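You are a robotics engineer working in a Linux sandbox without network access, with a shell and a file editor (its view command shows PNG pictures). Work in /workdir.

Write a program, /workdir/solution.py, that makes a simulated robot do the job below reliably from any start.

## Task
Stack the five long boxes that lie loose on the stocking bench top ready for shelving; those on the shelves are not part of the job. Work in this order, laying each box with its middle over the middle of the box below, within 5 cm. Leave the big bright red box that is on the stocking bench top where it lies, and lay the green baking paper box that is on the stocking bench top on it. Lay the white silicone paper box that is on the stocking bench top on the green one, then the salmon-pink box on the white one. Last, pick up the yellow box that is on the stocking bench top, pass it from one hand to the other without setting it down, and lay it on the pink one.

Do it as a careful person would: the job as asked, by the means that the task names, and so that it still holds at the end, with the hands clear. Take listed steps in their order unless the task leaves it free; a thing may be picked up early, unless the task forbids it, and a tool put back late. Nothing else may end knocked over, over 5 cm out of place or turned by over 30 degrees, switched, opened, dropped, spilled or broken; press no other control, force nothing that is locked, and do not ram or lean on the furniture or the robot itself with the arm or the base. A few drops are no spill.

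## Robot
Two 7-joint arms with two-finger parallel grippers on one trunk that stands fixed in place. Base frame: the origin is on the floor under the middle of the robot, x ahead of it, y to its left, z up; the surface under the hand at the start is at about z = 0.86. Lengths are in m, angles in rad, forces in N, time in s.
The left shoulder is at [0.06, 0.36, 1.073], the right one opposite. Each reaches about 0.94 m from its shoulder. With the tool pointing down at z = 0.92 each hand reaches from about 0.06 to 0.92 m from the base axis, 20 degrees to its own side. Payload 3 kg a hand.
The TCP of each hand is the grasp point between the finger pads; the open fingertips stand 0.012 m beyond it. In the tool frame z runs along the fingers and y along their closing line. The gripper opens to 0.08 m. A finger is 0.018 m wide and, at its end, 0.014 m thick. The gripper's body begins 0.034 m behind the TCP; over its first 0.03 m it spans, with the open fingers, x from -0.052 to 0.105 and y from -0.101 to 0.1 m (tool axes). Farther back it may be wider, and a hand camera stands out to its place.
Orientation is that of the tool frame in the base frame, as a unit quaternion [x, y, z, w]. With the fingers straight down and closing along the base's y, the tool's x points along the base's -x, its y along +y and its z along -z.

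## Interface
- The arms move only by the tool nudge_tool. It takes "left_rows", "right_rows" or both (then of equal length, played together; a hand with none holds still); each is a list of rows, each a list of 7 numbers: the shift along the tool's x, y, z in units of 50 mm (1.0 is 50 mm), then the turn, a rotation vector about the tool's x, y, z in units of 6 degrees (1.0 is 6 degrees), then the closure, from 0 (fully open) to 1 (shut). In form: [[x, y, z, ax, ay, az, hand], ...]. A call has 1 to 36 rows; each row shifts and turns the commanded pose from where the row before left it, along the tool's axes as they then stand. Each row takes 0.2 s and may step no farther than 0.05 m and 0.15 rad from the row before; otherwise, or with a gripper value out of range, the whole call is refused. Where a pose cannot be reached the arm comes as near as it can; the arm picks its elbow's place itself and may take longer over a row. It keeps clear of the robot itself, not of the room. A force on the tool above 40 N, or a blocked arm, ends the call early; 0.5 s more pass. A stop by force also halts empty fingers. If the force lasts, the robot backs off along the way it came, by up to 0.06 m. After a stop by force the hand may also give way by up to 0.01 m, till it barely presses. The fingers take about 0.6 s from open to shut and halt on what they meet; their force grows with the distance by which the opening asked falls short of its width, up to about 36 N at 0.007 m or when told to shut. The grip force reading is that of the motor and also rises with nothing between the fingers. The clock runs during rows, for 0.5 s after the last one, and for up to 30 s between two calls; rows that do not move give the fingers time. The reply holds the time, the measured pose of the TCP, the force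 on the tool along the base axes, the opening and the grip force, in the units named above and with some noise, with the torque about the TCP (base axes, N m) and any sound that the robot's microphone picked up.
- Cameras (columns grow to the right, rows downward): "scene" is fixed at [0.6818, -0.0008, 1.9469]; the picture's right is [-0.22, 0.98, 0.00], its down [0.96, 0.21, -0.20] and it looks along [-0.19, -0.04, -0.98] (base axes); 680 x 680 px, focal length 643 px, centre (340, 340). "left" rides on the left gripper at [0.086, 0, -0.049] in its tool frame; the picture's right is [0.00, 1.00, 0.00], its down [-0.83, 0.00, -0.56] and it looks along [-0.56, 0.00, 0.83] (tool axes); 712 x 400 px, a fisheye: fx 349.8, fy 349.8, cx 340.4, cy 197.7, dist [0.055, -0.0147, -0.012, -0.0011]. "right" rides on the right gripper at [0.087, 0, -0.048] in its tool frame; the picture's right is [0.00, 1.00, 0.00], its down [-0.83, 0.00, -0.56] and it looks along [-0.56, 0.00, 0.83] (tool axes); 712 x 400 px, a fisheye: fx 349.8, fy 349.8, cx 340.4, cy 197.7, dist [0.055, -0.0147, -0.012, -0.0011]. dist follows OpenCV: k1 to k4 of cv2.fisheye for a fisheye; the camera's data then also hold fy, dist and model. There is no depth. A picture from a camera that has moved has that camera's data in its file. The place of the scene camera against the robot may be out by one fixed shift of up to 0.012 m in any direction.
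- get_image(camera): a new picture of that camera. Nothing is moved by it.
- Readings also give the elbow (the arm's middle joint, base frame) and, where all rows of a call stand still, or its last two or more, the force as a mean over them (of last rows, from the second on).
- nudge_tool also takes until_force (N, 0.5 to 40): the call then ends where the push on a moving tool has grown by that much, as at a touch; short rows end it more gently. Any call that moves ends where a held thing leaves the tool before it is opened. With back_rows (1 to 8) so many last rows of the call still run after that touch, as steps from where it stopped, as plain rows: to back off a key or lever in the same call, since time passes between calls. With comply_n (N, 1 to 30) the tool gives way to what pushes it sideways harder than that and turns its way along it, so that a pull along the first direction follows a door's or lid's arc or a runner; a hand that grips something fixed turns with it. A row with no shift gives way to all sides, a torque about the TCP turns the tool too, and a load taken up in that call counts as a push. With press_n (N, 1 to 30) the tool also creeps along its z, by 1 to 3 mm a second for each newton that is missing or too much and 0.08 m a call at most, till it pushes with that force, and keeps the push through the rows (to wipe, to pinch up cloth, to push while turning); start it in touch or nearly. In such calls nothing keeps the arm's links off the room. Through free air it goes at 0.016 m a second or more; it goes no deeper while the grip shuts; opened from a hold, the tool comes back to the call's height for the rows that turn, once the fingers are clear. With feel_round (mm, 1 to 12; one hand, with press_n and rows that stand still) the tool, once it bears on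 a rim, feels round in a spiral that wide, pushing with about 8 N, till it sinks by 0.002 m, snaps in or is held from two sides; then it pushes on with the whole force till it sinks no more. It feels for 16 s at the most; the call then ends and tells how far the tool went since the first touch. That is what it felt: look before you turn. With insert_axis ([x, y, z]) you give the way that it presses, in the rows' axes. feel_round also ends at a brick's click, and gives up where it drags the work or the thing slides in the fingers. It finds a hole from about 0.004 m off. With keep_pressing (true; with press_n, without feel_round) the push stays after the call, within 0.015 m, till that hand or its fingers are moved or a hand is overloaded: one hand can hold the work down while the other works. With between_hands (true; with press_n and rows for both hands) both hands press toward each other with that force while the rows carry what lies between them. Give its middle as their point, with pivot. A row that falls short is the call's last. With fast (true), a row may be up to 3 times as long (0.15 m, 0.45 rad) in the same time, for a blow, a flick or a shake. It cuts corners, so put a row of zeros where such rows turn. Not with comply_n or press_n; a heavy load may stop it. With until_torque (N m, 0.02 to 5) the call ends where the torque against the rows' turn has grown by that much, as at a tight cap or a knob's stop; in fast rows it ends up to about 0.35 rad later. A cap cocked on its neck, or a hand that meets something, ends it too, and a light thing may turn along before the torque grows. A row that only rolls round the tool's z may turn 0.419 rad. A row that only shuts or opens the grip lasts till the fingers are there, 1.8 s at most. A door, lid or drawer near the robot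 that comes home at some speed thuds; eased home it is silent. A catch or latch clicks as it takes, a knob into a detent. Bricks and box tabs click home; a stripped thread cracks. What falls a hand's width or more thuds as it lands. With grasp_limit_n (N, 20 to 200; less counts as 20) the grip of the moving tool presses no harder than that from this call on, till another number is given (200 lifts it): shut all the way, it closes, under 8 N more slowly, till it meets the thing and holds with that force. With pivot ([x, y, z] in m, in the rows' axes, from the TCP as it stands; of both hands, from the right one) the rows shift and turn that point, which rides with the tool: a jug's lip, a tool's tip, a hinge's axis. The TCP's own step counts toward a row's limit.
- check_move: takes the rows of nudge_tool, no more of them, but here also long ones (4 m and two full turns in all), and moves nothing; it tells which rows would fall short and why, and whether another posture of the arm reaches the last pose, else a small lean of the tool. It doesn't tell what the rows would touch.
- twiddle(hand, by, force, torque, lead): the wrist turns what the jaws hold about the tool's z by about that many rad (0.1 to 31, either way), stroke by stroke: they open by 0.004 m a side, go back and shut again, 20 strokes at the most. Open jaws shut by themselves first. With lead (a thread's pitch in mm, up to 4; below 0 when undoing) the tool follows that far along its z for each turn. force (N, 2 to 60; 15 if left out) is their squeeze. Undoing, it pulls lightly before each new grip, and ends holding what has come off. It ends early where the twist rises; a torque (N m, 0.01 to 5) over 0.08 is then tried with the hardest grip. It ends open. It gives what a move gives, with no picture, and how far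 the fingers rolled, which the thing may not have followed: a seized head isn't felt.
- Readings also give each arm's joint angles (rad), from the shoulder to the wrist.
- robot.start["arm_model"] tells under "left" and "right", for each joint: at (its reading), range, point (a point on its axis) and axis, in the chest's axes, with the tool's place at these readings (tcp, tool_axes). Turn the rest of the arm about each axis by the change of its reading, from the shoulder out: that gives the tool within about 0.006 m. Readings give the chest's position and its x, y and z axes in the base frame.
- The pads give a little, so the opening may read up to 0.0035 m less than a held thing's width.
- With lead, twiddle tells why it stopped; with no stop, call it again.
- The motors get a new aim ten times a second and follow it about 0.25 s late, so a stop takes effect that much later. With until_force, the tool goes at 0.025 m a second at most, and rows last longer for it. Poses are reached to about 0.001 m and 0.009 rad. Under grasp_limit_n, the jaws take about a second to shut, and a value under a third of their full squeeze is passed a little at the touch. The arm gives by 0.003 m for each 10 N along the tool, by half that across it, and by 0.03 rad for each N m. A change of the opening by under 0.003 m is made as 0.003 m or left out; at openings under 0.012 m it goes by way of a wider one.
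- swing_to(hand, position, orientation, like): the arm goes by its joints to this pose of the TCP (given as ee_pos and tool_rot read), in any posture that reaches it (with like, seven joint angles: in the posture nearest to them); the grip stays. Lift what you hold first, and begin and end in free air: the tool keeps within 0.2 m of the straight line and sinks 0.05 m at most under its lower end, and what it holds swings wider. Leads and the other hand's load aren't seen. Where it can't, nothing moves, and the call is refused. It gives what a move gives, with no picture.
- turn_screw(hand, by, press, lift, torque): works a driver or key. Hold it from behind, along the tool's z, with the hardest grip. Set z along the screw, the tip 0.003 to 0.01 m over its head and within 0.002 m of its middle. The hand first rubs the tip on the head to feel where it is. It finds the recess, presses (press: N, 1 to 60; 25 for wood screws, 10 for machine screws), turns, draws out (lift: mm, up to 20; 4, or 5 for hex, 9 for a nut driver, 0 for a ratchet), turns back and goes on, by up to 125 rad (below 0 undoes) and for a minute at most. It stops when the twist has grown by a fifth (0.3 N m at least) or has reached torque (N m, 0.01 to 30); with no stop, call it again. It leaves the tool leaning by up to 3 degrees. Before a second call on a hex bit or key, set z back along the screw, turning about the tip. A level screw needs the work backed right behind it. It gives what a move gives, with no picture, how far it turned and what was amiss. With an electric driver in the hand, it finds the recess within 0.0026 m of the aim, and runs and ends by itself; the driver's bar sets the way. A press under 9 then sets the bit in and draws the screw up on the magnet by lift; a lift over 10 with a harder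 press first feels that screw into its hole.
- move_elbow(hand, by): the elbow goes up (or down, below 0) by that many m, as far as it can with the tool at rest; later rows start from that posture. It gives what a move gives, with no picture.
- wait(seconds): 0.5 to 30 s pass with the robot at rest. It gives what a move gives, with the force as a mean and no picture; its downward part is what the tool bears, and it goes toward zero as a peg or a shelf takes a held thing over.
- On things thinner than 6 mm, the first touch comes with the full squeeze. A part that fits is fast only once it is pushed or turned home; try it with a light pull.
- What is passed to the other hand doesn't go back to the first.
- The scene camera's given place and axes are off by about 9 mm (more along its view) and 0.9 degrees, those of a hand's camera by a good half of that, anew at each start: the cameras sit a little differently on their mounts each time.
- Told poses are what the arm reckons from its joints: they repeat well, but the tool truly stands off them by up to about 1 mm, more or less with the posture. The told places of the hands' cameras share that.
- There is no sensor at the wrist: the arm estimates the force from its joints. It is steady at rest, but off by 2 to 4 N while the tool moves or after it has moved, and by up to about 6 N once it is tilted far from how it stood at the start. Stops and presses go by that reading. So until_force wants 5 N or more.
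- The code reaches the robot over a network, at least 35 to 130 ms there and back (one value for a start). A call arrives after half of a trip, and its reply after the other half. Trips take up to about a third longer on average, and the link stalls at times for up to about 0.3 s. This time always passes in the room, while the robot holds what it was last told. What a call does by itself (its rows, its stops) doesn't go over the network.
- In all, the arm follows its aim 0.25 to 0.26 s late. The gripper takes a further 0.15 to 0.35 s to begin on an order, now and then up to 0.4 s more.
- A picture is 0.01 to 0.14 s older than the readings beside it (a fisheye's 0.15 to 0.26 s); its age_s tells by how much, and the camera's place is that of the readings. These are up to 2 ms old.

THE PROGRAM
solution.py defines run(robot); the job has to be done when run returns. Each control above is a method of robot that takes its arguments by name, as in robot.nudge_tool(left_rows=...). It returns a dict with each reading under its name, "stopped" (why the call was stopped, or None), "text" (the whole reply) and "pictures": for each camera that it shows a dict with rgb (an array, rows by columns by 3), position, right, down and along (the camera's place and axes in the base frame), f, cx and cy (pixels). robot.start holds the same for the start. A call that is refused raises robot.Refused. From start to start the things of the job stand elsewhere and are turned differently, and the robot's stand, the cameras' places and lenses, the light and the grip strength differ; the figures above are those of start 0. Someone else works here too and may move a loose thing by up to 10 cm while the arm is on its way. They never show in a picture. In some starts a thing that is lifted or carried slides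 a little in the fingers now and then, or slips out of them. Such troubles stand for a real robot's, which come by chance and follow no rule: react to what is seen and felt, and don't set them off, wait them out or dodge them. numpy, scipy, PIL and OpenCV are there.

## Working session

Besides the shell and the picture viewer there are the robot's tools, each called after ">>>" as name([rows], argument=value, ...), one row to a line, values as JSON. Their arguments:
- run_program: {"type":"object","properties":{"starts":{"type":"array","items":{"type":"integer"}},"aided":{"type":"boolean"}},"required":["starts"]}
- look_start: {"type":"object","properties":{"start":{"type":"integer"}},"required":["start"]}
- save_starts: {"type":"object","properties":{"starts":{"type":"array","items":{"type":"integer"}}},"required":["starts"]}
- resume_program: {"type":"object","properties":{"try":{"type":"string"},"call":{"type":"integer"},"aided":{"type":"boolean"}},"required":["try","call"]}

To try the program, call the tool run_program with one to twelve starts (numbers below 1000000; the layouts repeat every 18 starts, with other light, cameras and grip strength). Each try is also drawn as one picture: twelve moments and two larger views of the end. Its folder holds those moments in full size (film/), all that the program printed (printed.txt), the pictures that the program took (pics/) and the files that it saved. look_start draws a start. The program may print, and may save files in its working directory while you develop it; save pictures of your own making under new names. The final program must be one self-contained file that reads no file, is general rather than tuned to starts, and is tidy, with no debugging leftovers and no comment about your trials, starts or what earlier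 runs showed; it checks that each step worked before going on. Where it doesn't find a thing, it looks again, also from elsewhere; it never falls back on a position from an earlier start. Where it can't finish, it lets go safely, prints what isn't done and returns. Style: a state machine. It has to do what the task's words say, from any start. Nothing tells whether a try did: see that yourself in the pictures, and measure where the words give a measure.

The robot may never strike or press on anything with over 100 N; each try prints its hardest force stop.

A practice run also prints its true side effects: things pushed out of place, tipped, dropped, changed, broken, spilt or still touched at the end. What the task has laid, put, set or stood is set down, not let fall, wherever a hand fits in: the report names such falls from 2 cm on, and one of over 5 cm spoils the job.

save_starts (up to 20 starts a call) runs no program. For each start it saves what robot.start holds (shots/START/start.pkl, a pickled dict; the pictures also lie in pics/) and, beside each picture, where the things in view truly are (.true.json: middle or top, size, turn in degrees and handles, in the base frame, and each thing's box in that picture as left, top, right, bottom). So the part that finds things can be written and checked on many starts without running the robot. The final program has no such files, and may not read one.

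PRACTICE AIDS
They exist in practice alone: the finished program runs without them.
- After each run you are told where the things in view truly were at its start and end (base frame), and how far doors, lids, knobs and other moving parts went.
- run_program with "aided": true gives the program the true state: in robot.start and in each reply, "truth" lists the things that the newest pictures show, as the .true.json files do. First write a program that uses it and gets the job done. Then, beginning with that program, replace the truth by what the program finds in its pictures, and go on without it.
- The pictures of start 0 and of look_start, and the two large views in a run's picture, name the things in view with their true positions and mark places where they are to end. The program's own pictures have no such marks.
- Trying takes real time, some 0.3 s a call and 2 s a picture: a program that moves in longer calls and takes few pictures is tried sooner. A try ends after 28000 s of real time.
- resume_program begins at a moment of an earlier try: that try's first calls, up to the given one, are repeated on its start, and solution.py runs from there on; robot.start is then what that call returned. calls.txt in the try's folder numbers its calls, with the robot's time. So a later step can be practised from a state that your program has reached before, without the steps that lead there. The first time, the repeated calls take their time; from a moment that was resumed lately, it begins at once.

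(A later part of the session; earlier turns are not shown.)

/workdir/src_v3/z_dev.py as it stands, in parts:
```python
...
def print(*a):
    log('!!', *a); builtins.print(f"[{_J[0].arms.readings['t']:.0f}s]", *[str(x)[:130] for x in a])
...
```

```bash
cd /workdir && cat src/d_plan.py
```

```text
# ---------------------------------------------------------------- planning

PASS_TILT = 14 * DEG    # both wrists lean outward, so that the fingers can be close together
PASS_DEPTH = 0.018
GIVER_OFFSET = 0.047    # from the middle of the box; much more, and it tips in the fingers
TAKER_OFFSET = 0.041
PASS_FOOT = BENCH_Z + 0.07
CARRY_FOOT = BENCH_Z + 0.045
CLUTTER_TOP = BENCH_Z + 0.10
LAY_HEIGHT = 0.04       # of a box over its goal, as it comes in from the side
SIGHT_HEIGHT = 0.15     # of the TCP over its place on a box, for a look at that box
ROLL_LEAN = 34 * DEG    # of a box on its edge; any more, and the gripper's body meets the bench
AWKWARD = 4.5           # the cost from which a grip is better avoided


@dataclass(frozen=True)
class Grip:
    """How a hand takes a box from above, with its fingers on the long sides."""
    way: int            # whether the hand's camera lies along the box's axis (1) or against it (-1)
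    offset: float       # of the fingers from the box's middle, towards the camera
    depth: float        # of the TCP under the box's top
    opening: float      # of the fingers before they shut
    tilt: float = 0.0   # of the wrist towards the camera
    lean: float = 0.0   # of the wrist across the box; the pads then hold by their edges, so only near the middle

    def tool(self, box):
        axes = turn([self.lean, 0, 0]) @ np.diag([self.way, -self.way, -1]) @ turn([0, -self.tilt, 0])
        return box @ Frame(np.array([self.way * self.offset, 0, box.half[2] - self.depth]), axes)

    def shut(self):
        return replace(self, lean=0.0)

    @property
    def cost(self):
        return (30 * abs(self.offset) + 100 * (0.023 - self.depth) + 60 * (FULL_OPENING - self.opening)
                + 5 * abs(self.tilt) + 14 * abs(self.lean))


@dataclass(frozen=True)
class Press:
    """How a hand sets its fingertips on a box's top, one behind the other, to draw it over the bench."""
    way: int            # on which side of the box the hand's camera lies
    offset: float       # of the fingers from the box's middle
    tilt: float         # of the wrist towards the camera
    opening: float = FULL_OPENING

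    def tool(self, box):
        axes = turn(self.way * 90 * DEG * UP) @ DOWN @ turn([0, -self.tilt, 0])
        fingertip = np.array([0.009, 0, 0.012])
        return box @ Frame(np.array([self.offset, 0, box.half[2]]) - axes @ fingertip, axes)

    @property
    def cost(self):
        return 20 * abs(self.offset) + 2 * self.tilt


def grips(name, giving=False):
    """The ways to take a box, the most secure first."""
    openings = (FULL_OPENING, SIZES[name][1] + 0.012)
    if giving:
        ways = product((1, -1), [GIVER_OFFSET], [PASS_DEPTH], openings, [PASS_TILT])
    else:
        offsets, depths = (0, -0.02, 0.02, -0.03, 0.03, -0.038, 0.038), (0.023, 0.019, 0.015)
        ways = [*product((1, -1), offsets, depths, openings),
                *product((1, -1), offsets, [0.018], openings, (-8 * DEG, 8 * DEG)),
                *product((1, -1), offsets[:3], depths, openings, [0], np.array([-5, 5, -11, 11]) * DEG)]
    return sorted((Grip(*way) for way in ways), key=lambda grip: grip.cost)


def taker_grip(giver_grip):
    return Grip(-giver_grip.way, TAKER_OFFSET, PASS_DEPTH, FULL_OPENING, PASS_TILT)


@dataclass
class Errand:
    """One box to be taken somewhere."""
    name: str
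    hand: str
    grip: object  # a Grip, or a Press
    goal: Box
    cost: float
    stacking: bool = False
    rolling: bool = False
    meeting: Box = None  # where it is passed to the other hand, if it is


def cheapest(errands):
    return min((errand for errand in errands if errand.cost < np.inf), key=lambda errand: errand.cost, default=None)


def stack_of(boxes):
    """The boxes that lie as they should, from the bottom up."""
    stack = [boxes["red"]]
    for name in ORDER[1:]:
        if name not in boxes or not stack[-1].bears_squarely(boxes[name]):
            break
        stack.append(boxes[name])
    return stack


def stages(boxes, name):
    """How the other boxes lie now, and after each one is stacked, till it is this box's turn."""
    future, stack = dict(boxes), stack_of(boxes)
    layouts = [apart_from(future, name)]
    for index in range(len(stack), ORDER.index(name)):
        future[ORDER[index]] = future[ORDER[index - 1]].carrying(ORDER[index])
        layouts.append(apart_from(future, name))
    return layouts


def without(boxes, *names):
    return {name: box for name, box in boxes.items() if name not in names}


def apart_from(boxes, *names):
    return list(without(boxes, *names).values())


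def overhead(hand, tool, boxes, back=0.0):
    """An upright pose well above the tool's and clear of the boxes, for a look from close by."""
    pose = upright_tool(tool.centre + SIGHT_HEIGHT * UP, tool.yaw).shifted([back, 0, 0, 0, 0, 0])
    while clearance(hand_points(hand, within_reach(hand, pose), FULL_OPENING), boxes) < 0.025:
        pose = pose.moved(0.02 * UP)
    return within_reach(hand, pose)


def roll_stroke(tool, box):
    """The way of the loosened fingers, as they push a box that stands on its edge over and leave it."""
    return [tool.moved(ahead * box.axes[:, 1] + rise * UP) for ahead, rise in ((0.024, 0.007), (0.05, 0.03))]


def swept_parts(hand, tool, held):
    """Points of the hand, and of the box in it if there is one.

    The long end of a box that is held off its middle may droop, unless the hand's camera is
    tilted down onto the short end.
    """
    parts = [hand_points(hand, tool, FULL_OPENING)]
    if held:
        points = held.underside()
        may_tip = abs(held.centre[0]) > 0.025 and abs(held.axes[2, 0]) < 0.2
        droop = 0.12 * may_tip * np.maximum(0.0, points[:, :1] * np.sign(held.centre[0]))
        parts.append(tool.world(points) - droop * UP)
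    return parts


class Planner:
    """Chooses the next errand, and the ways that the hands go."""

    def __init__(self, bench):
        self.bench = bench
        self.failed = []   # poses of the tool that did not work out
        self.taker = None  # the hand to which the last box has been passed

    def hands_for(self, box):
        """A box that has been passed stays with its taker."""
        return [self.taker] if self.taker and box.name == ORDER[-1] else list(HANDS)

    def pose_cost(self, hand, tool, opening, obstacles, gap_needed=0.005):
        spare = min(reach_left(hand, tool), reach_left(hand, tool.moved(0.03 * UP)))
        if spare < 0.008 or abs(wrist_twist(hand, tool)[1]) > 140 * DEG:
            return np.inf
        points = hand_points(hand, tool, opening)
        gap = min(clearance(points, obstacles), self.bench.off_carton(points) + 0.003) - gap_needed
        if gap < 0:
            return np.inf
        low = points[points[:, 2] < CLUTTER_TOP]
        return (2 * ramp(gap, 0.012, 0) + ramp(spare, 0.035, 0.008) + 0.15 * self.bench.cluttered(low).sum()
                + 0.3 * abs(wrap(tool.yaw - HANDS[hand] * 90 * DEG))
                + 2 * sum(tool.near(failed, 0.012, 4 * DEG) for failed in self.failed))

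    def grip_cost(self, hand, grip, box, obstacles):
        return grip.cost + self.pose_cost(hand, grip.tool(box), grip.opening, obstacles)

    def take_cost(self, box, obstacles, hands=None, limit=np.inf):
        """The cost of the best grip on the box; infinite if there is none under the limit."""
        best = limit
        for grip, hand in product(grips(box.name), hands or self.hands_for(box)):
            if grip.cost >= best:
                break
            best = min(best, self.grip_cost(hand, grip, box, obstacles))
        return best if best < limit and not any(box.bears(other) for other in obstacles) else np.inf

    def best_end(self, hand, grip, start, goal, obstacles):
        """Which way round the hand lays the box at the goal, and at what cost."""
        yaw = pose_numbers(hand, grip.tool(start))[3]
        options = []
        for end in (goal, goal.reversed()):
            tool = grip.shut().tool(end)
            swing = abs(pose_numbers(hand, tool)[3] - yaw)
            options.append((self.pose_cost(hand, tool, grip.opening, obstacles) + 0.4 * swing, end))
        return min(options, key=lambda option: option[0])

    def carry(self, box, goal, obstacles, hands):
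        """The best errand that takes the box to the goal in one hand, or None."""
        best, best_cost = None, np.inf
        for hand in hands:
            if min(reach_left(hand, upright_tool(end.centre, 0)) for end in (box, goal)) < -0.08:
                continue
            for grip in grips(box.name):
                if grip.cost >= best_cost:
                    break
                cost = self.grip_cost(hand, grip, box, obstacles)
                if cost < best_cost:
                    end_cost, end = self.best_end(hand, grip, box, goal, obstacles)
                    if cost + end_cost < best_cost:
                        best_cost = cost + end_cost
                        best = Errand(box.name, hand, grip, end, best_cost)
        return best

    def meeting_place(self, box, goal, obstacles):
        """A place low over the bare bench where both hands can hold the box, lying along y."""
        grip = Grip(1, GIVER_OFFSET, PASS_DEPTH, FULL_OPENING, PASS_TILT)
        options = []
        for xy in grid(np.arange(0.38, 0.68, 0.03), np.arange(-0.2, 0.36, 0.04)):
            place = Box.flat(box.name, xy, 90 * DEG, PASS_FOOT)
            cost = (np.linalg.norm(xy - box.centre[:2]) + np.linalg.norm(xy - goal.centre[:2]) + abs(xy[1])
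                    + 2 * ramp(self.bench.inland(place.centre), 0.12, 0.02)
                    + ramp(self.bench.room(place.underside()).min(), 0.03, 0)
                    + 2 * ramp(min(other.beside(place.underside()).min() for other in obstacles), 0.10, 0))
            options.append((cost, place))
        for _, place in sorted(options, key=lambda option: option[0]):
            right = taker_grip(grip).tool(place)
            tools = (("left", grip.tool(place)), ("right", right), ("right", right.moved([0, -0.08, 0.1])))
            if clearance(place.underside(), obstacles) > 0.03 and all(
                    self.pose_cost(hand, tool, FULL_OPENING, obstacles, 0.025) < np.inf for hand, tool in tools):
                return place
        return None

    def hand_over(self, box, goal, obstacles):
        """The best errand that takes the box to the goal through both hands, or None."""
        place = self.meeting_place(box, goal, obstacles)
        errands = []
        for hand, grip in product(HANDS, grips(box.name, giving=True) if place else ()):
            meeting = place if grip.way == HANDS[hand] else place.reversed()
            cost = self.grip_cost(hand, grip, box, obstacles)
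            swing = pose_numbers(hand, grip.tool(box))[3] - pose_numbers(hand, grip.tool(meeting))[3]
            end_cost, end = self.best_end(other_hand(hand), taker_grip(grip), meeting, goal, obstacles)
            errands.append(Errand(box.name, hand, grip, end, cost + 0.4 * abs(swing) + end_cost, meeting=meeting))
        return cheapest(errands)

    def stacking(self, box, goal, obstacles):
        """The best errand that lays the box on the stack, or None."""
        if box.name == ORDER[-1] and not self.taker:
            errand = self.hand_over(box, goal, obstacles)
        else:
            errand = self.carry(box, goal, obstacles, self.hands_for(box))
        return errand and replace(errand, stacking=True)

    def free_spots(self, box, obstacles, stack):
        """Places on the bare bench for the box, clear of the stack at its full height; the best first."""
        tower = Box.flat("red", stack.centre, stack.yaw, BENCH_Z + 0.25)
        places = grid(np.arange(0.36, 0.88, 0.02), np.arange(-0.7, 0.5, 0.02), [BENCH_Z])
        spots = []
        for yaw in np.arange(0, 180, 15) * DEG:
            shape = Box.flat(box.name, (0, 0), yaw)
            feet = places[:, None] + shape.underside() * [1, 1, 0]
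            jaws = places[:, None] + grid([-0.03, 0.03], np.linspace(-0.1, 0.1, 5), [0]) @ shape.axes.T
            room = self.bench.room(feet).min(1)
            gap = np.min([other.beside(feet).min(1) for other in obstacles], axis=0)
            head_room = tower.beside(jaws).min(1)
            costs = (np.linalg.norm(places[:, :2] - box.centre[:2], axis=1)
                     + 0.5 * np.linalg.norm(places[:, :2] - stack.centre[:2], axis=1)
                     + 0.15 * abs(wrap(yaw - box.yaw, np.pi)) + 0.1 * abs(wrap(yaw - stack.yaw, np.pi))
                     + 0.15 * (ramp(room, 0.05, 0.015) + ramp(gap, 0.08, 0.035) + ramp(head_room, 0.05, 0.015)
                               + ramp(self.bench.inland(places), 0.12, 0.04)))
            good = (room > 0.015) & (gap > 0.035) & (head_room > 0.015)
            spots += [(cost, place, yaw) for cost, place in zip(costs[good], places[good])]
        spots.sort(key=lambda spot: spot[0])
        return (Box.flat(box.name, place, yaw) for _, place, yaw in spots)

    def set_aside(self, box, boxes, keep_clear=()):
        """An errand that lays the box where it is in no one's way and can be stacked from, or None."""
        obstacles = apart_from(boxes, box.name)
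        pile = [boxes["red"]]
        for name in ORDER[1:ORDER.index(box.name) + 1]:
            pile.append(pile[-1].carrying(name))
        goal = pile.pop()
        movers = [hand for hand in self.hands_for(box) if self.take_cost(box, obstacles, [hand]) < np.inf]
        pickers = [hand for hand in self.hands_for(box) if self.take_cost(goal, pile, [hand]) < np.inf]
        if box.name == ORDER[-1] and not self.taker:
            pickers = [other_hand(hand) for hand in pickers]
        for spot in self.free_spots(box, [*obstacles, *keep_clear], boxes["red"]) if movers and pickers else ():
            costs = self.take_cost(spot, obstacles, movers, 1.0), self.take_cost(spot, obstacles + pile, pickers, 1.0)
            if max(costs) < 1:
                errand = self.carry(box, spot, obstacles, movers)
                if errand:
                    return errand
        return None

    def can_roll(self, hand, grip, place, obstacles):
        """Whether the hand has room to roll the box from this place, without the arm folding up."""
        leaning = grip.tool(place.tipped(ROLL_LEAN))
        for tool in (*roll_stroke(leaning, place), leaning, grip.tool(place)):
            points = np.vstack([hand_points(hand, tool, FULL_OPENING), flank_points(tool)])
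            if (reach_left(hand, tool) > 0.44 or self.bench.cluttered(points[points[:, 2] < CLUTTER_TOP]).any()
                    or self.bench.off_carton(points) < 0.02 or clearance(points, obstacles) < 0.01
                    or self.pose_cost(hand, tool, FULL_OPENING, obstacles, 0.01) > 2):
                return False
        return True

    def turn_over(self, box, boxes):
        """An errand that rolls the box by a quarter turn towards its y axis, on the bare bench; or None."""
        obstacles = apart_from(boxes, box.name)
        takes = []
        for hand, way in product(self.hands_for(box), (1, -1)):
            shallow = (grip for grip in grips(box.name) if grip.way == way and grip.depth < 0.02 and not grip.tilt)
            takes.append(cheapest(Errand(box.name, hand, grip, box, self.grip_cost(hand, grip, box, obstacles))
                                  for grip in shallow))
        takes = sorted(filter(None, takes), key=lambda take: take.cost)
        for spot in self.free_spots(box, obstacles, boxes["red"]) if takes else ():
            for place in (spot.rolled(-1), spot.reversed().rolled(-1)):
                if self.bench.room(place.underside()).min() > 0.005 and clearance(place.underside(), obstacles) > 0.012:
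                    for take in takes:
                        if (self.can_roll(take.hand, take.grip.shut(), place, obstacles)
                                and self.take_cost(spot, obstacles, limit=3.0) < np.inf):
                            return replace(take, goal=place, rolling=True)
        return None

    def make_room(self, box, boxes):
        """An errand that moves a loose box aside so that this one can be turned over, or None."""
        for other in apart_from(boxes, *ORDER[:ORDER.index(box.name) + 1]):
            roll = self.turn_over(box, without(boxes, other.name))
            errand = roll and self.set_aside(other, boxes, [roll.goal.rolled(quarters) for quarters in range(4)])
            if errand and self.turn_over(box, {**boxes, other.name: errand.goal}):
                return errand
        return None

    def pull_clear(self, box, boxes):
        """An errand that draws a box which lies too close to another to where it can be taken, or None."""
        obstacles = apart_from(boxes, box.name)
        if box.foot > BENCH_Z + 0.008 or box.slope > 3 * DEG or any(box.bears(other) for other in obstacles):
            return None
        presses = [Press(*way) for way in product((1, -1), (0, -0.05, 0.05), np.array([0, 15, 28, 36]) * DEG)]
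        starts = [(self.grip_cost(hand, press, box, obstacles), hand, press)
                  for hand, press in product(self.hands_for(box), presses)]
        starts = sorted((start for start in starts if start[0] < np.inf), key=lambda start: start[0])[:8]

        def gaps(place):
            return np.array([other.beside(place.underside()).min() for other in obstacles])

        errands, least_gaps = [], np.minimum(gaps(box) - 0.002, 0.01)
        least_room = min(self.bench.room(box.underside()).min() - 0.001, 0.008)
        farthest = 0.04 if self.bench.may_lie_on_paper(box) else 0.2  # a sheet under it would be dragged along
        for heading in np.arange(0, 360, 30) * DEG:
            movers = starts
            for distance in np.arange(0.02, farthest + 0.01, 0.02):
                goal = box.shifted([distance * np.cos(heading), distance * np.sin(heading), 0, 0, 0, 0])
                movers = [(cost, hand, press) for cost, hand, press in movers
                          if self.pose_cost(hand, press.tool(goal), press.opening, obstacles) < np.inf]
                if (not movers or (gaps(goal) < least_gaps).any() or self.bench.inland(goal.centre) < 0.045
                        or self.bench.room(goal.underside()).min() < least_room):
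                    break
                cost, hand, press = movers[0]
                errands.append(Errand(box.name, hand, press, goal,
                                      cost + 15 * distance + self.take_cost(goal, obstacles, limit=3.0)))
        return cheapest(errands)

    def free_up(self, box, boxes):
        """An errand after which the box is easier to take, or None."""
        if self.take_cost(box, apart_from(boxes, box.name)) < AWKWARD + 1:
            return self.set_aside(box, boxes) or self.pull_clear(box, boxes)
        return self.pull_clear(box, boxes) or self.set_aside(box, boxes)

    def next_errand(self, boxes):
        """The next box onto the stack; or first, whatever has to be moved for that. None if stuck."""
        stack = stack_of(boxes)
        box = boxes[ORDER[len(stack)]]
        obstacles = apart_from(boxes, box.name)
        loose = [other for other in obstacles if other not in stack]
        on_top = [other for other in loose if any(below.bears(other) for below in (box, *stack))]
        if on_top:
            return self.set_aside(max(on_top, key=lambda other: other.top), boxes)
        for other in loose:
            costs = [self.take_cost(other, layout) for layout in stages(boxes, other.name)]
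            if costs[-1] >= max(AWKWARD, costs[0] + 1) and costs[0] <= min(costs):
                errand = self.free_up(other, boxes)
                if errand:
                    return errand
        errand = self.take_cost(box, obstacles) > AWKWARD + 1 and self.pull_clear(box, boxes)
        errand = errand or self.stacking(box, stack[-1].carrying(box.name), obstacles) or self.free_up(box, boxes)
        if errand:
            return errand
        for other in loose + stack[1:][-1:]:
            freeing = self.free_up(box, without(boxes, other.name))
            errand = freeing and (self.set_aside(other, boxes, [freeing.goal]) or self.pull_clear(other, boxes))
            if errand:
                return errand
        if self.taker:
            self.taker = None
            return self.next_errand(boxes)
        return None

    def side_view(self, box, side, obstacles):
        """A hand and its pose for a clear look at the box's top and at one long side; None if there is none."""
        face = box.world(grid([-0.6, 0, 0.6], [side], [-0.5]) * box.half)
        stands = []
        for hand, swing, rise in product(HANDS, (0, -30 * DEG, 30 * DEG), (0, 0.04)):
            tool = upright_tool(box.centre + rise * UP, box.yaw + side * 90 * DEG + swing)
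            pose = overhead(hand, tool, [box, *obstacles], 0.06)
            eye = pose.world(HAND_CAMERA)
            along, aside, up = box.local(eye)
            if (abs(along) < 0.09 and 0.4 < side * aside / up < 1 and abs(wrist_twist(hand, pose)[1]) < 140 * DEG
                    and self.bench.off_carton(hand_points(hand, pose, FULL_OPENING)) > 0.015
                    and not any(other.hides(eye, face, 0.004).any() for other in obstacles)):
                stands.append((abs(swing) + 5 * up - reach_left(hand, pose), hand, pose))
        return min(stands, key=lambda stand: stand[0])[1:] if stands else None

    def risk(self, hand, tool, obstacles, held):
        """The cost of a metre's travel here: by the carton, or where a held box had better not fall."""
        parts = swept_parts(hand, tool, held)
        cost = sum(80 * ramp(self.bench.off_carton(part), 0.035, -0.035) ** 2 for part in parts)
        if held:
            gap = min((box.beside(parts[1]).min() for box in obstacles), default=1.0)
            cost += ramp(gap, 0.06, 0.0) + 10 * ramp(self.bench.inland(tool.world(held.centre)), 0.06, 0.0)
        return cost

    def route(self, hand, start, goal, obstacles, held=None):
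        """Poses from start to goal: straight as seen from above, or bent where that is safer."""
        ends = np.array([pose_numbers(hand, start), pose_numbers(hand, goal)])
        length = np.linalg.norm(ends[1, :2] - ends[0, :2]) + 0.2 * abs(ends[1, 3] - ends[0, 3])
        marks = np.linspace(0, length, int(length / 0.012) + 2)
        best, best_cost = None, np.inf
        for bend in (0.0, 0.06, -0.06, 0.12, 0.18):
            if abs(bend) >= best_cost:
                break
            numbers = np.linspace(*ends, len(marks))
            numbers[:, 0] -= np.sign(bend) * np.minimum(abs(bend), np.minimum(marks, length - marks))
            strides = np.maximum(np.linalg.norm(np.gradient(numbers[:, :2], axis=0), axis=1), marks[1])
            poses = self.lifted(hand, numbers, marks, obstacles, held)
            cost = abs(bend) + strides @ [self.risk(hand, pose, obstacles, held) for pose in poses]
            if cost < best_cost:
                best, best_cost = poses, cost
        return best + [goal]

    def lifted(self, hand, numbers, marks, obstacles, held):
        """The poses along a way, as high as it takes. A held box goes no higher than that."""
        if held is not None:
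            numbers[:, 2] = BENCH_Z
        gap = 0.03 if held is not None else 0.04
        for _ in range(2):
            needed = []
            for pose in (within_reach(hand, numbers_pose(row)) for row in numbers):
                points = np.vstack(swept_parts(hand, pose, held))
                lifts = [0.0, CARRY_FOOT - points[:, 2].min(), *(CLUTTER_TOP - points[self.bench.cluttered(points), 2])]
                for box in obstacles:
                    lifts.extend(LAY_HEIGHT - box.above(points[box.beside(points) < gap]))
                needed.append(pose.centre[2] + max(lifts))
            numbers[:, 2] = np.max(needed - 3 * np.abs(marks[:, None] - marks), axis=1)
        return [within_reach(hand, numbers_pose(row)) for row in numbers]

    def side_step(self, hand, held, start, goal, obstacles):
        """A pose beside the stack, in which the scene camera sees both the stack and the held box.

        Should the box slip out there, it had best fall where it can be taken again.
        """
        options = []
        for side in (-0.16, -0.145, -0.13, 0.13, 0.145, 0.16):
            place = goal.shifted([0, side, 0, 0, 0, 0]).moved(LAY_HEIGHT * UP)
            tool = place @ held.inverse()
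            fallen = Box.flat(place.name, place.centre, place.yaw)
            cost = (np.linalg.norm(place.centre[:2] - start.centre[:2]) - 2 * abs(side)
                    + 0.5 * (goal.local(start.centre)[1] * side < -0.008)
                    + 2 * ramp(self.bench.inland(place.centre), 0.07, 0.01)
                    + 0.3 * ramp(min(box.beside(place.underside()).min() for box in obstacles), 0.02, 0)
                    + 0.08 * min(self.take_cost(fallen, obstacles, limit=5.0), 7.0)
                    + 0.6 * self.bench.cluttered(place.underside()).any()
                    + 3 * ramp(self.bench.off_carton(np.vstack(swept_parts(hand, tool, held))), 0.05, 0.01)
                    + 5 * max(0.0, 0.02 - reach_left(hand, tool)))
            options.append((cost, within_reach(hand, tool, 0.015)))
        return min(options, key=lambda option: option[0])[1]
```

```bash
cd /workdir && cat > dev/probe_read.py <<'E'
import numpy as np
from scipy.spatial.transform import Rotation
def run(robot):
    r=robot.start
    print(r["text"][:1500])
    for h in ("right",):
        print(h, r[f"{h}_ee_pos"], np.round(Rotation.from_quat(r[f"{h}_tool_rot"]).as_matrix(),2).tolist(), r[f"{h}_joint angles"], r[f"{h}_elbow"])
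    print(r.get("arm_model"))
E
cp dev/probe_read.py solution.py; cat dev/build.sh; sed -n 1,165p src/a_head.py; cat src/z_dev.py
```

```text
#!/bin/bash
cd /workdir; cat src/[a-e]_*.py > dev/clean.py
if [ "$1" = clean ]; then cp dev/clean.py solution.py; else cat dev/clean.py src/z_dev.py | sed "s/^_INJECT = 0/_INJECT = ${1:-0}/; s/^_MEDDLE = 0/_MEDDLE = ${2:-0}/; s/^_UPSET = 0/_UPSET = ${3:-0}/" > solution.py; fi
python3 -m py_compile solution.py && wc -l solution.py
"""Stack five long boxes on the stocking bench with a two-armed robot.

The boxes are found by fitting their known shapes to the pictures. A state machine moves one
box at a time, checks each step, and plans the next one from what it sees. A box that has fallen
is found again, turned the right way up if it has rolled over, and taken anew.
"""
from contextlib import suppress
from dataclasses import dataclass, replace
from enum import Enum, auto
from itertools import product

import cv2
import numpy as np
from scipy.spatial.transform import Rotation

BENCH_Z = 0.86
ORDER = ("red", "green", "white", "pink", "yellow")
SIZES = {  # length, and side of the square end
    "red": (0.370, 0.062),
    "green": (0.360, 0.058),
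    "white": (0.345, 0.050),
    "pink": (0.320, 0.055),
    "yellow": (0.315, 0.050),
}
HANDS = {"right": -1, "left": 1}  # the sign of y on the hand's own side
UP = np.array([0.0, 0.0, 1.0])
DEG = np.pi / 180


# ---------------------------------------------------------------- geometry

def turn(vector):
    return Rotation.from_rotvec(vector).as_matrix()


def unit(vector):
    return vector / np.linalg.norm(vector)


def wrap(angle, period=2 * np.pi):
    return (angle + period / 2) % period - period / 2


def ramp(value, zero, one):
    return np.clip((value - zero) / (one - zero), 0.0, 1.0)


def grid(*ranges):
    """All combinations of the given coordinates, one to a row."""
    return np.stack(np.meshgrid(*ranges, indexing="ij"), -1).reshape(-1, len(ranges))


@dataclass(frozen=True, eq=False)
class Frame:
    """A place and three axes. `a @ b` puts b, given in a's axes, where a is given."""
    centre: np.ndarray
    axes: np.ndarray

    @property
    def yaw(self):
        return np.arctan2(self.axes[1, 0], self.axes[0, 0])

    def world(self, points):
        return self.centre + points @ self.axes.T

    def local(self, points):
        return (points - self.centre) @ self.axes

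    def __matmul__(self, other):
        return replace(other, centre=self.world(other.centre), axes=self.axes @ other.axes)

    def inverse(self):
        return Frame(-self.centre @ self.axes, self.axes.T)

    def moved(self, shift):
        return replace(self, centre=self.centre + shift)

    def shifted(self, step):
        """Moved by a shift and a rotation vector, both in its own axes."""
        return replace(self, centre=self.world(np.asarray(step[:3])), axes=self.axes @ turn(step[3:]))

    def near(self, other, distance, angle):
        return (np.linalg.norm(self.centre - other.centre) < distance
                and Rotation.from_matrix(self.axes.T @ other.axes).magnitude() < angle)


@dataclass(frozen=True, eq=False)
class Box(Frame):
    """A box's middle and its axes: along it, across it and up."""
    name: str

    @classmethod
    def flat(cls, name, xy, yaw, foot=BENCH_Z):
        return cls(np.array([xy[0], xy[1], foot + SIZES[name][1] / 2]), turn(yaw * UP), name)

    @property
    def half(self):
        length, side = SIZES[self.name]
        return np.array([length, side, side]) / 2

    @property
    def slope(self):
        return np.arccos(min(1.0, self.axes[2, 2]))

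    @property
    def top(self):
        return self.centre[2] + self.half[2]

    @property
    def foot(self):
        return self.centre[2] - self.half[2]

    def reversed(self):
        return self.shifted([0, 0, 0, 0, 0, np.pi])

    def tipped(self, angle):
        """Turned towards its y axis, about its lower edge on that side."""
        edge = self.half * [0, 1, -1]
        return self.shifted([*edge, -angle, 0, 0]).shifted([*-edge, 0, 0, 0])

    def rolled(self, quarters):
        """Where it lies after so many quarter turns that way."""
        return self.shifted([0, 2 * self.half[1] * quarters, 0, 0, 0, 0])

    def corners(self):
        return self.world(grid([-1, 1], [-1, 1], [-1, 1]) * self.half)

    def underside(self):
        return self.world(grid(np.linspace(-1, 1, 13), [-1, 0, 1], [-1]) * self.half)

    def beside(self, points):
        """How far the points lie outside the box's outline, seen from above."""
        flat = (points[..., :2] - self.centre[:2]) @ turn(self.yaw * UP)[:2, :2]
        over = np.abs(flat) - self.half[:2]
        return np.linalg.norm(np.maximum(over, 0), axis=-1) + np.minimum(over.max(-1), 0)

    def above(self, points):
        """How far the points lie over the top face."""
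        along = np.clip(self.local(points)[..., 0], -self.half[0], self.half[0])
        return points[..., 2] - self.top - along * self.axes[2, 0]

    def hides(self, eye, points, margin):
        """Which of the points the box, grown by the margin, hides from the eye."""
        start = self.local(eye)
        rays = self.local(points) - start + 1e-9
        low, high = (-self.half - margin - start) / rays, (self.half + margin - start) / rays
        enter, leave = np.minimum(low, high).max(-1), np.maximum(low, high).min(-1)
        return (enter < leave) & (enter < 1) & (leave > 0)

    def carrying(self, name):
        """Where that box belongs on this one."""
        return Box.flat(name, self.centre, self.yaw, self.top)

    def bears(self, other):
        """Whether the other box rests on this one, in any way."""
        return other.centre[2] > self.centre[2] + 0.012 and self.beside(other.underside()).min() < -0.005

    def bears_squarely(self, other):
        along, across, _ = self.local(other.centre)
        return (abs(other.foot - self.top) < 0.012 and other.slope < 4 * DEG and abs(along) < 0.03
                and abs(across) < 0.014 and abs(wrap(other.yaw - self.yaw, np.pi)) < 10 * DEG)


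class Setback(Exception):
    """A step did not work out."""


# ---- development wrapper
import builtins, pickle, time as _time, traceback
_LOG = open('log.txt', 'w')
_N = {'red':'zip bag box','green':'baking paper box','white':'silicone paper box','pink':'kitchen foil box','yellow':'cling film box'}
def log(*a): builtins.print(*a, file=_LOG, flush=True)
_J = []
_INJECT = 0
_MEDDLE = 0
_UPSET = 0
def print(*a):
    log('!!', *a); builtins.print(f"[{_J[0].arms.readings['t']:.0f}s]", *[str(x)[:130] for x in a])
_P = []; _bp = bottom_print
def bottom_print(view, box, face, others):
    v = _bp(view, box, face, others); _P.append((face, round(float(v), 2))); return v
class _Spy:
    def __init__(s, robot):
        s._r = robot; s.start = robot.start; s.Refused = robot.Refused; s.calls = []; s.truth = {}; s.note('start', {}, robot.start)
        s.rng = np.random.default_rng(int(np.asarray(robot.start['pictures']['scene']['rgb']).sum())); s.budget = _INJECT; s.state = ''
    def note(s, k, kw, r):
        s.calls.append((k, kw, {a: b for a, b in r.items() if a != 'pictures'}))
        for t in r.get('truth') or []:
            for n, m in _N.items():
                if t['name'] == m:
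                    o = s.truth.get(n); j = _J[0] if _J else None
                    if o and not (s.state in ('roll', 'staging') and n == j.errand.name) and np.linalg.norm(np.subtract(o['centre'], t['centre'])) > 0.004 and j and n in j.boxes and np.linalg.norm(j.boxes[n].centre - t['centre']) > 0.008:
                        log(f"   MOVED {n} call {len(s.calls)-1} t {r.get('t')} {o['centre']} {o['yaw']} -> {t['centre']} {t['yaw']} tilt {t['tilt']} L {r.get('left_ee_pos')} R {r.get('right_ee_pos')}")
                    s.truth[n] = t
        if r.get('stopped'):
            h = 'left' if 'left_rows' in kw else 'right'
            log(f"   stop call {len(s.calls)-1} {r['stopped'][:90]} at {r[h+'_ee_pos']} F {r[h+'_contact_force']}")
    def __getattr__(s, k):
        def f(**kw):
            j = _J[0] if _J else None; key = j and j.held and j.hand + '_rows'; hit = False
            if k == 'nudge_tool' and s.budget and key in kw and 'until_force' not in kw and len(kw[key]) >= 7 and kw[key][0][6] == 1:
                rows = kw[key]; side = sum(np.hypot(r[0], r[1]) for r in rows) * 0.05
                if side > 0.1 and s.rng.random() < {'lay': 0.6, 'aim': 0.1}.get(s.state, 0) * {'yellow': 1.6, 'pink': 0.5}.get(j.held.name, 0.2):
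                    n = int(s.rng.integers(1, len(rows) - 4)); s.budget -= 1; hit = True
                    kw = {**kw, key: rows[:n] + [[*r[:6], 0.0] for r in rows[n:n + 3]]}
            r = getattr(s._r, k)(**kw)
            if hit: r['stopped'] = f'injected in row {n} of {len(rows)}'
            if k == 'get_image' and j: r['state'] = dict(at=s.state, hand=j.hand, held=j.held and (j.held.centre, j.held.axes, j.held.name), boxes={n: (b.centre, b.axes) for n, b in j.boxes.items()}, cams={n: (c.error.copy(), c.bench) for n, c in j.arms.cameras.items()})
            s.note(k, kw, r)
            if hit: log('   FELL', j.held.name, {a: b for a, b in (s.truth.get(j.held.name) or {}).items() if a in ('centre', 'yaw', 'tilt')})
            return r
        return f
def _err(spy, b):
    t = spy.truth.get(b.name)
    s = f"{b.name[0]}({b.centre[0]:.3f},{b.centre[1]:.3f},{b.centre[2]:.3f},{b.yaw/DEG:.0f},{b.slope/DEG:.1f})"
    if t:
        e = (b.centre - t['centre']) @ b.axes * 1000
        s += f"e[{e[0]:.0f},{e[1]:.0f},{e[2]:.0f},{wrap(b.yaw/DEG-t['yaw'],180):.1f},t{t['tilt']}]"
    return s
def _meddle(job, spy):
    import copy
    rng = spy.rng; twin = Job.__new__(Job)
    twin.__dict__.update({k: v for k, v in job.__dict__.items() if not callable(v)})
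    twin.boxes = dict(job.boxes); twin.untouched = set(); twin.planner = copy.copy(job.planner); twin.planner.taker = None; twin.planner.failed = []
    stack = stack_of(job.boxes); loose = [n for n, b in job.boxes.items() if b not in stack]
    u = rng.random()
    name = 'red' if len(stack) == 1 and u < 0.5 else job.errand.name if u < 0.8 else str(rng.choice(loose))
    box = job.boxes[name]; obstacles = apart_from(job.boxes, name); errand = None
    for _ in range(400):
        a, d = rng.uniform(0, 6.283), rng.uniform(0.02, 0.10)
        goal = Box.flat(name, box.centre[:2] + d * np.array([np.cos(a), np.sin(a)]), box.yaw + rng.uniform(-20, 20) * DEG * (rng.random() < 0.6))
        if twin.planner.bench.room(goal.underside()).min() > 0.005 and min(o.beside(goal.underside()).min() for o in obstacles) > 0.025:
            errand = twin.planner.carry(box, goal, obstacles, HANDS)
            if errand and abs(wrap(errand.goal.yaw - box.yaw)) < 1 and errand.cost < 4: break
            errand = None
    if not errand: return False
    keep = dict(job.arms.aims); width = {h: FULL_OPENING * (1 - job.arms.closure[h]) for h in HANDS}
    twin.errand, twin.hand = errand, errand.hand
    try:
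        if twin.sight() is State.GRASP and twin.grasp() is State.LAY: twin.lay()
    except Setback as e:
        log('   meddling fell short', e); twin.recover(); twin.survey()
    twin.park(*HANDS)
    for h in HANDS:
        twin.arms.set_opening(h, width[h]); twin.travel(h, keep[h])
    b = twin.boxes.get(name, goal)
    log(f'   MOVED by meddling before {spy.state}: {name} by {np.round(b.centre - box.centre, 3)[:2]} {wrap(b.yaw - box.yaw, np.pi) / DEG:.0f} deg, call {len(spy.calls) - 1}')
    return True
def _upset(job, spy):
    import copy
    rng = spy.rng; twin = Job.__new__(Job); name = job.errand.name
    twin.__dict__.update({k: v for k, v in job.__dict__.items() if not callable(v)})
    twin.boxes = dict(job.boxes); twin.untouched = set(); twin.fallen = set(); twin.planner = copy.copy(job.planner); twin.planner.failed = []
    if rng.random() < 0.5: twin.boxes[name] = twin.boxes[name].reversed()
    done = 0; spy.state = 'staging'
    for _ in range(1 + (rng.random() < 0.25)):
        twin.errand = twin.planner.turn_over(twin.boxes[name], twin.boxes)
        if not twin.errand: break
        twin.hand = twin.errand.hand
        try:
            if twin.sight() is State.GRASP and twin.grasp() is State.ROLL: twin.roll(); twin.verify(); done += 1
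        except Setback as e:
            log('!! staging fell short', e); job.held, job.hand = twin.held, twin.hand; done += 1; break
    if done:
        log(f'   FELL staged {name} x{done} call {len(spy.calls) - 1}', {a: b for a, b in (spy.truth.get(name) or {}).items() if a in ('centre', 'yaw', 'tilt')})
        job.boxes.pop(name); job.dropped = name
    return done
def run(robot):
    meddles = [_MEDDLE]; upsets = [_UPSET]
    spy = _Spy(robot); job = Job(spy); _J.append(job)
    def wrap_state(n):
        f = getattr(job, n)
        def g(*a):
            spy.state = n
            if meddles[0] and n in ('sight', 'grasp') and not job.survey_due and spy.rng.random() < 0.35: meddles[0] -= _meddle(job, spy)
            if upsets[0] and n == 'sight' and job.errand.stacking and job.errand.name not in job.__dict__.setdefault('asked', set()):
                job.asked.add(job.errand.name)
                if spy.rng.random() < {'pink': 0.9}.get(job.errand.name, 0.4) and _upset(job, spy):
                    upsets[0] -= 1; raise Setback('staged')
                spy.state = n
            c = _time.process_time(); r = f(*a); e = job.errand
            s = f"{n:9s} t{job.arms.readings['t']:.0f} call{len(spy.calls)-1} cpu{_time.process_time()-c:.1f} "
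            if n == 'survey': s += ' '.join(_err(spy, b) for b in job.boxes.values()) + ' cam ' + str({k: np.round(c.error*[1e3,1e3,1e3,57,57,57],1).tolist() for k, c in job.arms.cameras.items()})
            elif n == 'plan' and r is State.SIGHT and isinstance(e.grip, Press): s += f"{e.name} {e.hand} pull c{e.cost:.1f} press{e.grip.way},{e.grip.offset},{e.grip.tilt/DEG:.0f} by {np.round(e.goal.centre-job.boxes[e.name].centre,2)}"
            elif n == 'plan' and r is State.SIGHT: s += f"{e.name} {e.hand} {'stack' if e.stacking else 'roll' if e.rolling else 'aside'} c{e.cost:.1f} grip{np.round([e.grip.way,e.grip.offset,e.grip.depth,e.grip.opening,e.grip.tilt/DEG,e.grip.lean/DEG],3).tolist()} goal {np.round(e.goal.centre,3)} {e.goal.yaw/DEG:.0f} meet {e.meeting and np.round(e.meeting.centre,2)}"
            elif n == 'inspect': s += f"{e.name} FELL? tilt {(spy.truth.get(e.name) or {}).get('tilt')} -> {'roll %s by %s' % (np.round(e.goal.centre[:2], 2), e.hand) if e.rolling else 'stack'} {_P}"; _P.clear()
            elif job.held: s += 'held ' + _err(spy, job.held_box()) + f" F{job.arms.readings[job.hand+'_grasp_force']} q{job.arms.readings[job.hand+'_joint angles']}"
            elif e and e.name in job.boxes: s += _err(spy, job.boxes[e.name])
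            log(s); return r
        setattr(job, n, g)
    for n in 'survey plan inspect sight pull grasp pass_over aim lay roll verify recover'.split(): wrap_state(n)
    try: job.run()
    except Exception: log(traceback.format_exc()); raise
    finally: pickle.dump(spy.calls, open('calls.pkl', 'wb'))
```

>>> resume_program(try="050_start670021", call=157)

```text
start 670021: the program ran to its end; ended at 266 s after 0 calls; force stops 0; side effects: none; picture: runs/051_start670021/film.png
truly, at the start (base frame, m): baking paper box middle [0.397, -0.354, 0.889], turned -89.0 degrees; zip bag box middle [0.543, -0.29, 0.891], turned -90.0 degrees; silicone paper box middle [0.645, -0.387, 0.885], turned 101.0 degrees; kitchen foil box middle [0.655, 0.08, 0.888], turned -90.0 degrees; cling film box middle [0.444, 0.012, 0.885], turned -178.0 degrees; front carton flap middle [0.794, 0.055, 1.007], turned to 128.0 degrees (shut 0.0, open 150.0); right carton flap middle [0.905, -0.119, 1.01], turned to 112.0 degrees (shut 0.0, open 150.0); handle bag roll middle [0.879, 0.057, 0.935], turned -90.0 degrees; handle bag roll middle [0.852, 0.057, 0.89], turned -90.0 degrees; open carton middle [0.905, 0.055, 0.916], turned -90.0 degrees; handle bag roll middle [0.931, 0.055, 0.935], turned -90.0 degrees; delivery note middle [0.61, 0.27, 0.86], turned -94.0 degrees; rubber stamp middle [0.73, 0.265, 0.899], turned -82.0 degrees; left carton flap middle [0.905, 0.226, 1.011], turned to 108.0 degrees (shut 0.0, open 150.0); back carton flap middle [1.0, 0.055, 1.016], turned to 102.0 degrees (shut 0.0, open 150.0)
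truly, at the end (base frame, m): baking paper box middle [0.542, -0.29, 0.951], turned -89.0 degrees; zip bag box middle [0.543, -0.29, 0.891], turned -90.0 degrees; silicone paper box middle [0.541, -0.294, 1.004], turned 90.0 degrees; kitchen foil box middle [0.541, -0.296, 1.057], turned -89.0 degrees; cling film box middle [0.478, -0.299, 0.885], turned -87.0 degrees; sponge middle [0.42, 0.55, 0.876]; ink pad middle [0.42, 0.4, 0.868], turned -90.0 degrees; kitchen scale middle [0.655, 0.605, 0.869], turned 0.0 degrees
truly, parts that move: front carton flap turns from 0 (shut) to 150 (open) degrees: 128 at the start, 128 to 128 on the way, 128 at the end; right carton flap turns from 0 (shut) to 150 (open) degrees: 112 at the start, 112 to 112 on the way, 112 at the end; left carton flap turns from 0 (shut) to 150 (open) degrees: 108 at the start, 108 to 108 on the way, 108 at the end; back carton flap turns from 0 (shut) to 150 (open) degrees: 102 at the start, 102 to 102 on the way, 102 at the end; clear key slides from 0 (shut) to 4 (open) mm: -0 at the start, -0 to -0 on the way, -0 at the end; kitchen scale tare button slides from 0 (shut) to 2 (open) mm: -0 at the start, -0 to -0 on the way, -0 at the end; print key slides from 0 (shut) to 4 (open) mm: -0 at the start, -0 to -0 on the way, -0 at the end
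: [0.707, 0.707, -0.003, -0.001]
left_contact_force: [0.9, -2.4, -0.1]
left_ft_torque: [0.14, 0.05, -0.03]
left_gripper_width: 0.08
left_grasp_force: 0.1
left_joint angles: [0.347, -0.784, -0.681, 2.258, -0.459, 1.55, -1.73]
left_elbow: [-0.089, 0.4692, 1.3419]
right_ee_pos: [0.4775, -0.2964, 1.1357]
right_tool_rot: [-0.033, 0.999, 0.0, -0.001]
right_contact_force: [-1.4, 0.0, -0.4]
right_ft_torque: [0.0, -0.23, 0.1]
right_gripper_width: 0.08
right_grasp_force: 0.0
right_joint angles: [0.136, -0.424, 0.012, 2.339, 0.007, 1.227, 0.079]
right_elbow: [0.0059, -0.3661, 1.3949]
right joints allow a turn about the tool's z of: [2.094, -4.712]
chest position: [-0.0001, 0.0001, 1.0729]
chest axes: [[1.0, 0.0, 0.0], [0.0, 1.0, -0.0001], [0.0, 0.0001, 1.0]]
right [0.4775, -0.2964, 1.1357] [[-1.0, -0.07, -0.0], [-0.07, 1.0, -0.0], [0.0, 0.0, -1.0]] [0.136, -0.424, 0.012, 2.339, 0.007, 1.227, 0.079] [0.0059, -0.3661, 1.3949]
{'left': {'at': [0.55432, 0.31503, 0.10332, 1.44723, -0.03438, 1.38248, 0.65869], 'range': [[-2.86234, 2.86234], [-1.72788, 1.72788], [-2.86234, 2.86234], [0.10472, 3.03687], [-2.86234, 2.86234], [-0.57596, 3.12414], [-3.64774, 2.07694]], 'point': [[0.06, 0.36, 0.0], [0.06, 0.36, 0.0], [0.1433, 0.3085, 0.3004], [0.2051, 0.2602, 0.275], [0.5173, 0.0219, 0.2835], [0.5173, 0.0219, 0.2835], [0.5868, -0.0317, 0.1764]], 'axis': [[0.0, 0.0, -1.0], [0.5263, 0.8503, 0.0], [-0.2635, 0.1631, -0.9508], [0.6069, 0.7941, -0.032], [-0.7766, 0.6011, 0.1887], [0.6124, 0.7906, 0.0018], [0.0002, -0.0024, 1.0]], 'slides': [False, False, False, False, False, False, False], 'tcp': [0.5868, -0.0314, 0.0764], 'tool_axes': [[-1.0, 0.0004, 0.0002], [0.0004, 1.0, 0.0024], [-0.0002, 0.0024, -1.0]]}, 'right': {'at': [-0.0274, -0.6079, -0.02339, 2.50542, -0.01239, 1.24721, -0.04538], 'range':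 [[-2.86234, 2.86234], [-1.72788, 1.72788], [-2.86234, 2.86234], [0.10472, 3.03687], [-2.86234, 2.86234], [-0.57596, 3.12414], [-3.64774, 2.07694]], 'point': [[0.06, -0.36, 0.0], [0.06, -0.36, 0.0], [-0.1204, -0.355, 0.2594], [-0.0528, -0.3588, 0.3065], [0.337, -0.3764, 0.2614], [0.337, -0.3764, 0.2614], [0.4246, -0.38, 0.1541]], 'axis': [[0.0, 0.0, 1.0], [0.0275, 0.9996, 0.0], [-0.571, 0.0157, 0.8208], [0.0466, 0.9988, 0.0133], [0.9463, -0.0399, -0.3209], [0.0426, 0.9991, 0.0015], [-0.0031, 0.0017, -1.0]], 'slides': [False, False, False, False, False, False, False], 'tcp': [0.4242, -0.3798, 0.0541], 'tool_axes': [[-1.0, -0.0028, 0.0031], [-0.0028, 1.0, 0.0017], [-0.0031, 0.0017, -1.0]]}}
```

```bash
cd /workdir && cat > dev/probe_read.py <<'E'
import numpy as np
from scipy.spatial.transform import Rotation
def run(robot):
    r=robot.start
    print("\n".join(l for l in r["text"].split("\n") if not l.startswith(("left","chest")))[:1200])
    print(np.round(Rotation.from_quat(r["right_tool_rot"]).as_matrix(),2).tolist())
E
cp dev/probe_read.py solution.py
```

```text
(no output)
```

>>> resume_program(try="050_start670021", call=163)

```text
start 670021: the program ran to its end; ended at 279 s after 0 calls; force stops 0; side effects: none; picture: runs/052_start670021/film.png
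truly, at the start (base frame, m): baking paper box middle [0.397, -0.354, 0.889], turned -89.0 degrees; zip bag box middle [0.543, -0.29, 0.891], turned -90.0 degrees; silicone paper box middle [0.645, -0.387, 0.885], turned 101.0 degrees; kitchen foil box middle [0.655, 0.08, 0.888], turned -90.0 degrees; cling film box middle [0.444, 0.012, 0.885], turned -178.0 degrees; front carton flap middle [0.794, 0.055, 1.007], turned to 128.0 degrees (shut 0.0, open 150.0); right carton flap middle [0.905, -0.119, 1.01], turned to 112.0 degrees (shut 0.0, open 150.0); handle bag roll middle [0.879, 0.057, 0.935], turned -90.0 degrees; handle bag roll middle [0.852, 0.057, 0.89], turned -90.0 degrees; open carton middle [0.905, 0.055, 0.916], turned -90.0 degrees; handle bag roll middle [0.931, 0.055, 0.935], turned -90.0 degrees; delivery note middle [0.61, 0.27, 0.86], turned -94.0 degrees; rubber stamp middle [0.73, 0.265, 0.899], turned -82.0 degrees; left carton flap middle [0.905, 0.226, 1.011], turned to 108.0 degrees (shut 0.0, open 150.0); back carton flap middle [1.0, 0.055, 1.016], turned to 102.0 degrees (shut 0.0, open 150.0)
truly, at the end (base frame, m): baking paper box middle [0.542, -0.29, 0.951], turned -89.0 degrees; zip bag box middle [0.543, -0.29, 0.891], turned -90.0 degrees; silicone paper box middle [0.541, -0.294, 1.004], turned 90.0 degrees; kitchen foil box middle [0.541, -0.296, 1.057], turned -89.0 degrees; cling film box middle [0.418, -0.263, 0.885], turned -87.0 degrees; sponge middle [0.42, 0.55, 0.876]; ink pad middle [0.42, 0.4, 0.868], turned -90.0 degrees; kitchen scale middle [0.655, 0.605, 0.869], turned 0.0 degrees
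truly, parts that move: front carton flap turns from 0 (shut) to 150 (open) degrees: 128 at the start, 128 to 128 on the way, 128 at the end; right carton flap turns from 0 (shut) to 150 (open) degrees: 112 at the start, 112 to 112 on the way, 112 at the end; left carton flap turns from 0 (shut) to 150 (open) degrees: 108 at the start, 108 to 108 on the way, 108 at the end; back carton flap turns from 0 (shut) to 150 (open) degrees: 102 at the start, 102 to 102 on the way, 102 at the end
t: 279.1
right_ee_pos: [0.4148, -0.2623, 0.9647]
right_tool_rot: [-0.029, 0.951, 0.007, 0.309]
right_contact_force: [0.9, -0.8, -0.4]
right_ft_torque: [0.07, 0.09, -0.05]
right_gripper_width: 0.08
right_grasp_force: 0.0
right_joint angles: [1.393, -0.36, -0.689, 2.911, 1.475, -0.576, -1.014]
right_elbow: [0.1019, -0.4201, 1.3909]
right joints allow a turn about the tool's z of: [2.967, -2.618]
[[-0.81, -0.06, 0.59], [-0.05, 1.0, 0.03], [-0.59, -0.0, -0.81]]
```

>>> resume_program(try="050_start670021", call=164)

```text
start 670021: the program ran to its end; ended at 280 s after 0 calls; force stops 0; side effects: none; picture: runs/053_start670021/film.png
truly, at the start (base frame, m): baking paper box middle [0.397, -0.354, 0.889], turned -89.0 degrees; zip bag box middle [0.543, -0.29, 0.891], turned -90.0 degrees; silicone paper box middle [0.645, -0.387, 0.885], turned 101.0 degrees; kitchen foil box middle [0.655, 0.08, 0.888], turned -90.0 degrees; cling film box middle [0.444, 0.012, 0.885], turned -178.0 degrees; front carton flap middle [0.794, 0.055, 1.007], turned to 128.0 degrees (shut 0.0, open 150.0); right carton flap middle [0.905, -0.119, 1.01], turned to 112.0 degrees (shut 0.0, open 150.0); handle bag roll middle [0.879, 0.057, 0.935], turned -90.0 degrees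; handle bag roll middle [0.852, 0.057, 0.89], turned -90.0 degrees; open carton middle [0.905, 0.055, 0.916], turned -90.0 degrees; handle bag roll middle [0.931, 0.055, 0.935], turned -90.0 degrees; delivery note middle [0.61, 0.27, 0.86], turned -94.0 degrees; rubber stamp middle [0.73, 0.265, 0.899], turned -82.0 degrees; left carton flap middle [0.905, 0.226, 1.011], turned to 108.0 degrees (shut 0.0, open 150.0); back carton flap middle [1.0, 0.055, 1.016], turned to 102.0 degrees (shut 0.0, open 150.0)
truly, at the end (base frame, m): baking paper box middle [0.542, -0.29, 0.951], turned -89.0 degrees; zip bag box middle [0.543, -0.29, 0.891], turned -90.0 degrees; silicone paper box middle [0.541, -0.294, 1.004], turned 90.0 degrees; kitchen foil box middle [0.541, -0.296, 1.057], turned -89.0 degrees; cling film box middle [0.418, -0.263, 0.885], turned -87.0 degrees; sponge middle [0.42, 0.55, 0.876]; ink pad middle [0.42, 0.4, 0.868], turned -90.0 degrees; kitchen scale middle [0.655, 0.605, 0.869], turned 0.0 degrees
truly, parts that move: front carton flap turns from 0 (shut) to 150 (open) degrees: 128 at the start, 128 to 128 on the way, 128 at the end; right carton flap turns from 0 (shut) to 150 (open) degrees: 112 at the start, 112 to 112 on the way, 112 at the end; left carton flap turns from 0 (shut) to 150 (open) degrees: 108 at the start, 108 to 108 on the way, 108 at the end; back carton flap turns from 0 (shut) to 150 (open) degrees: 102 at the start, 102 to 102 on the way, 102 at the end
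t: 280.5
right_ee_pos: [0.4185, -0.2615, 0.9733]
right_tool_rot: [-0.029, 0.951, 0.007, 0.309]
right_contact_force: [0.8, -0.1, -1.1]
right_ft_torque: [-0.03, 0.06, -0.22]
right_gripper_width: 0.08
right_grasp_force: 0.0
right_joint angles: [1.297, -0.351, -0.593, 2.875, 1.564, -0.543, -1.103]
right_elbow: [0.0919, -0.4151, 1.3929]
right joints allow a turn about the tool's z of: [3.142, -2.443]
[[-0.81, -0.06, 0.59], [-0.05, 1.0, 0.03], [-0.59, -0.0, -0.81]]
```

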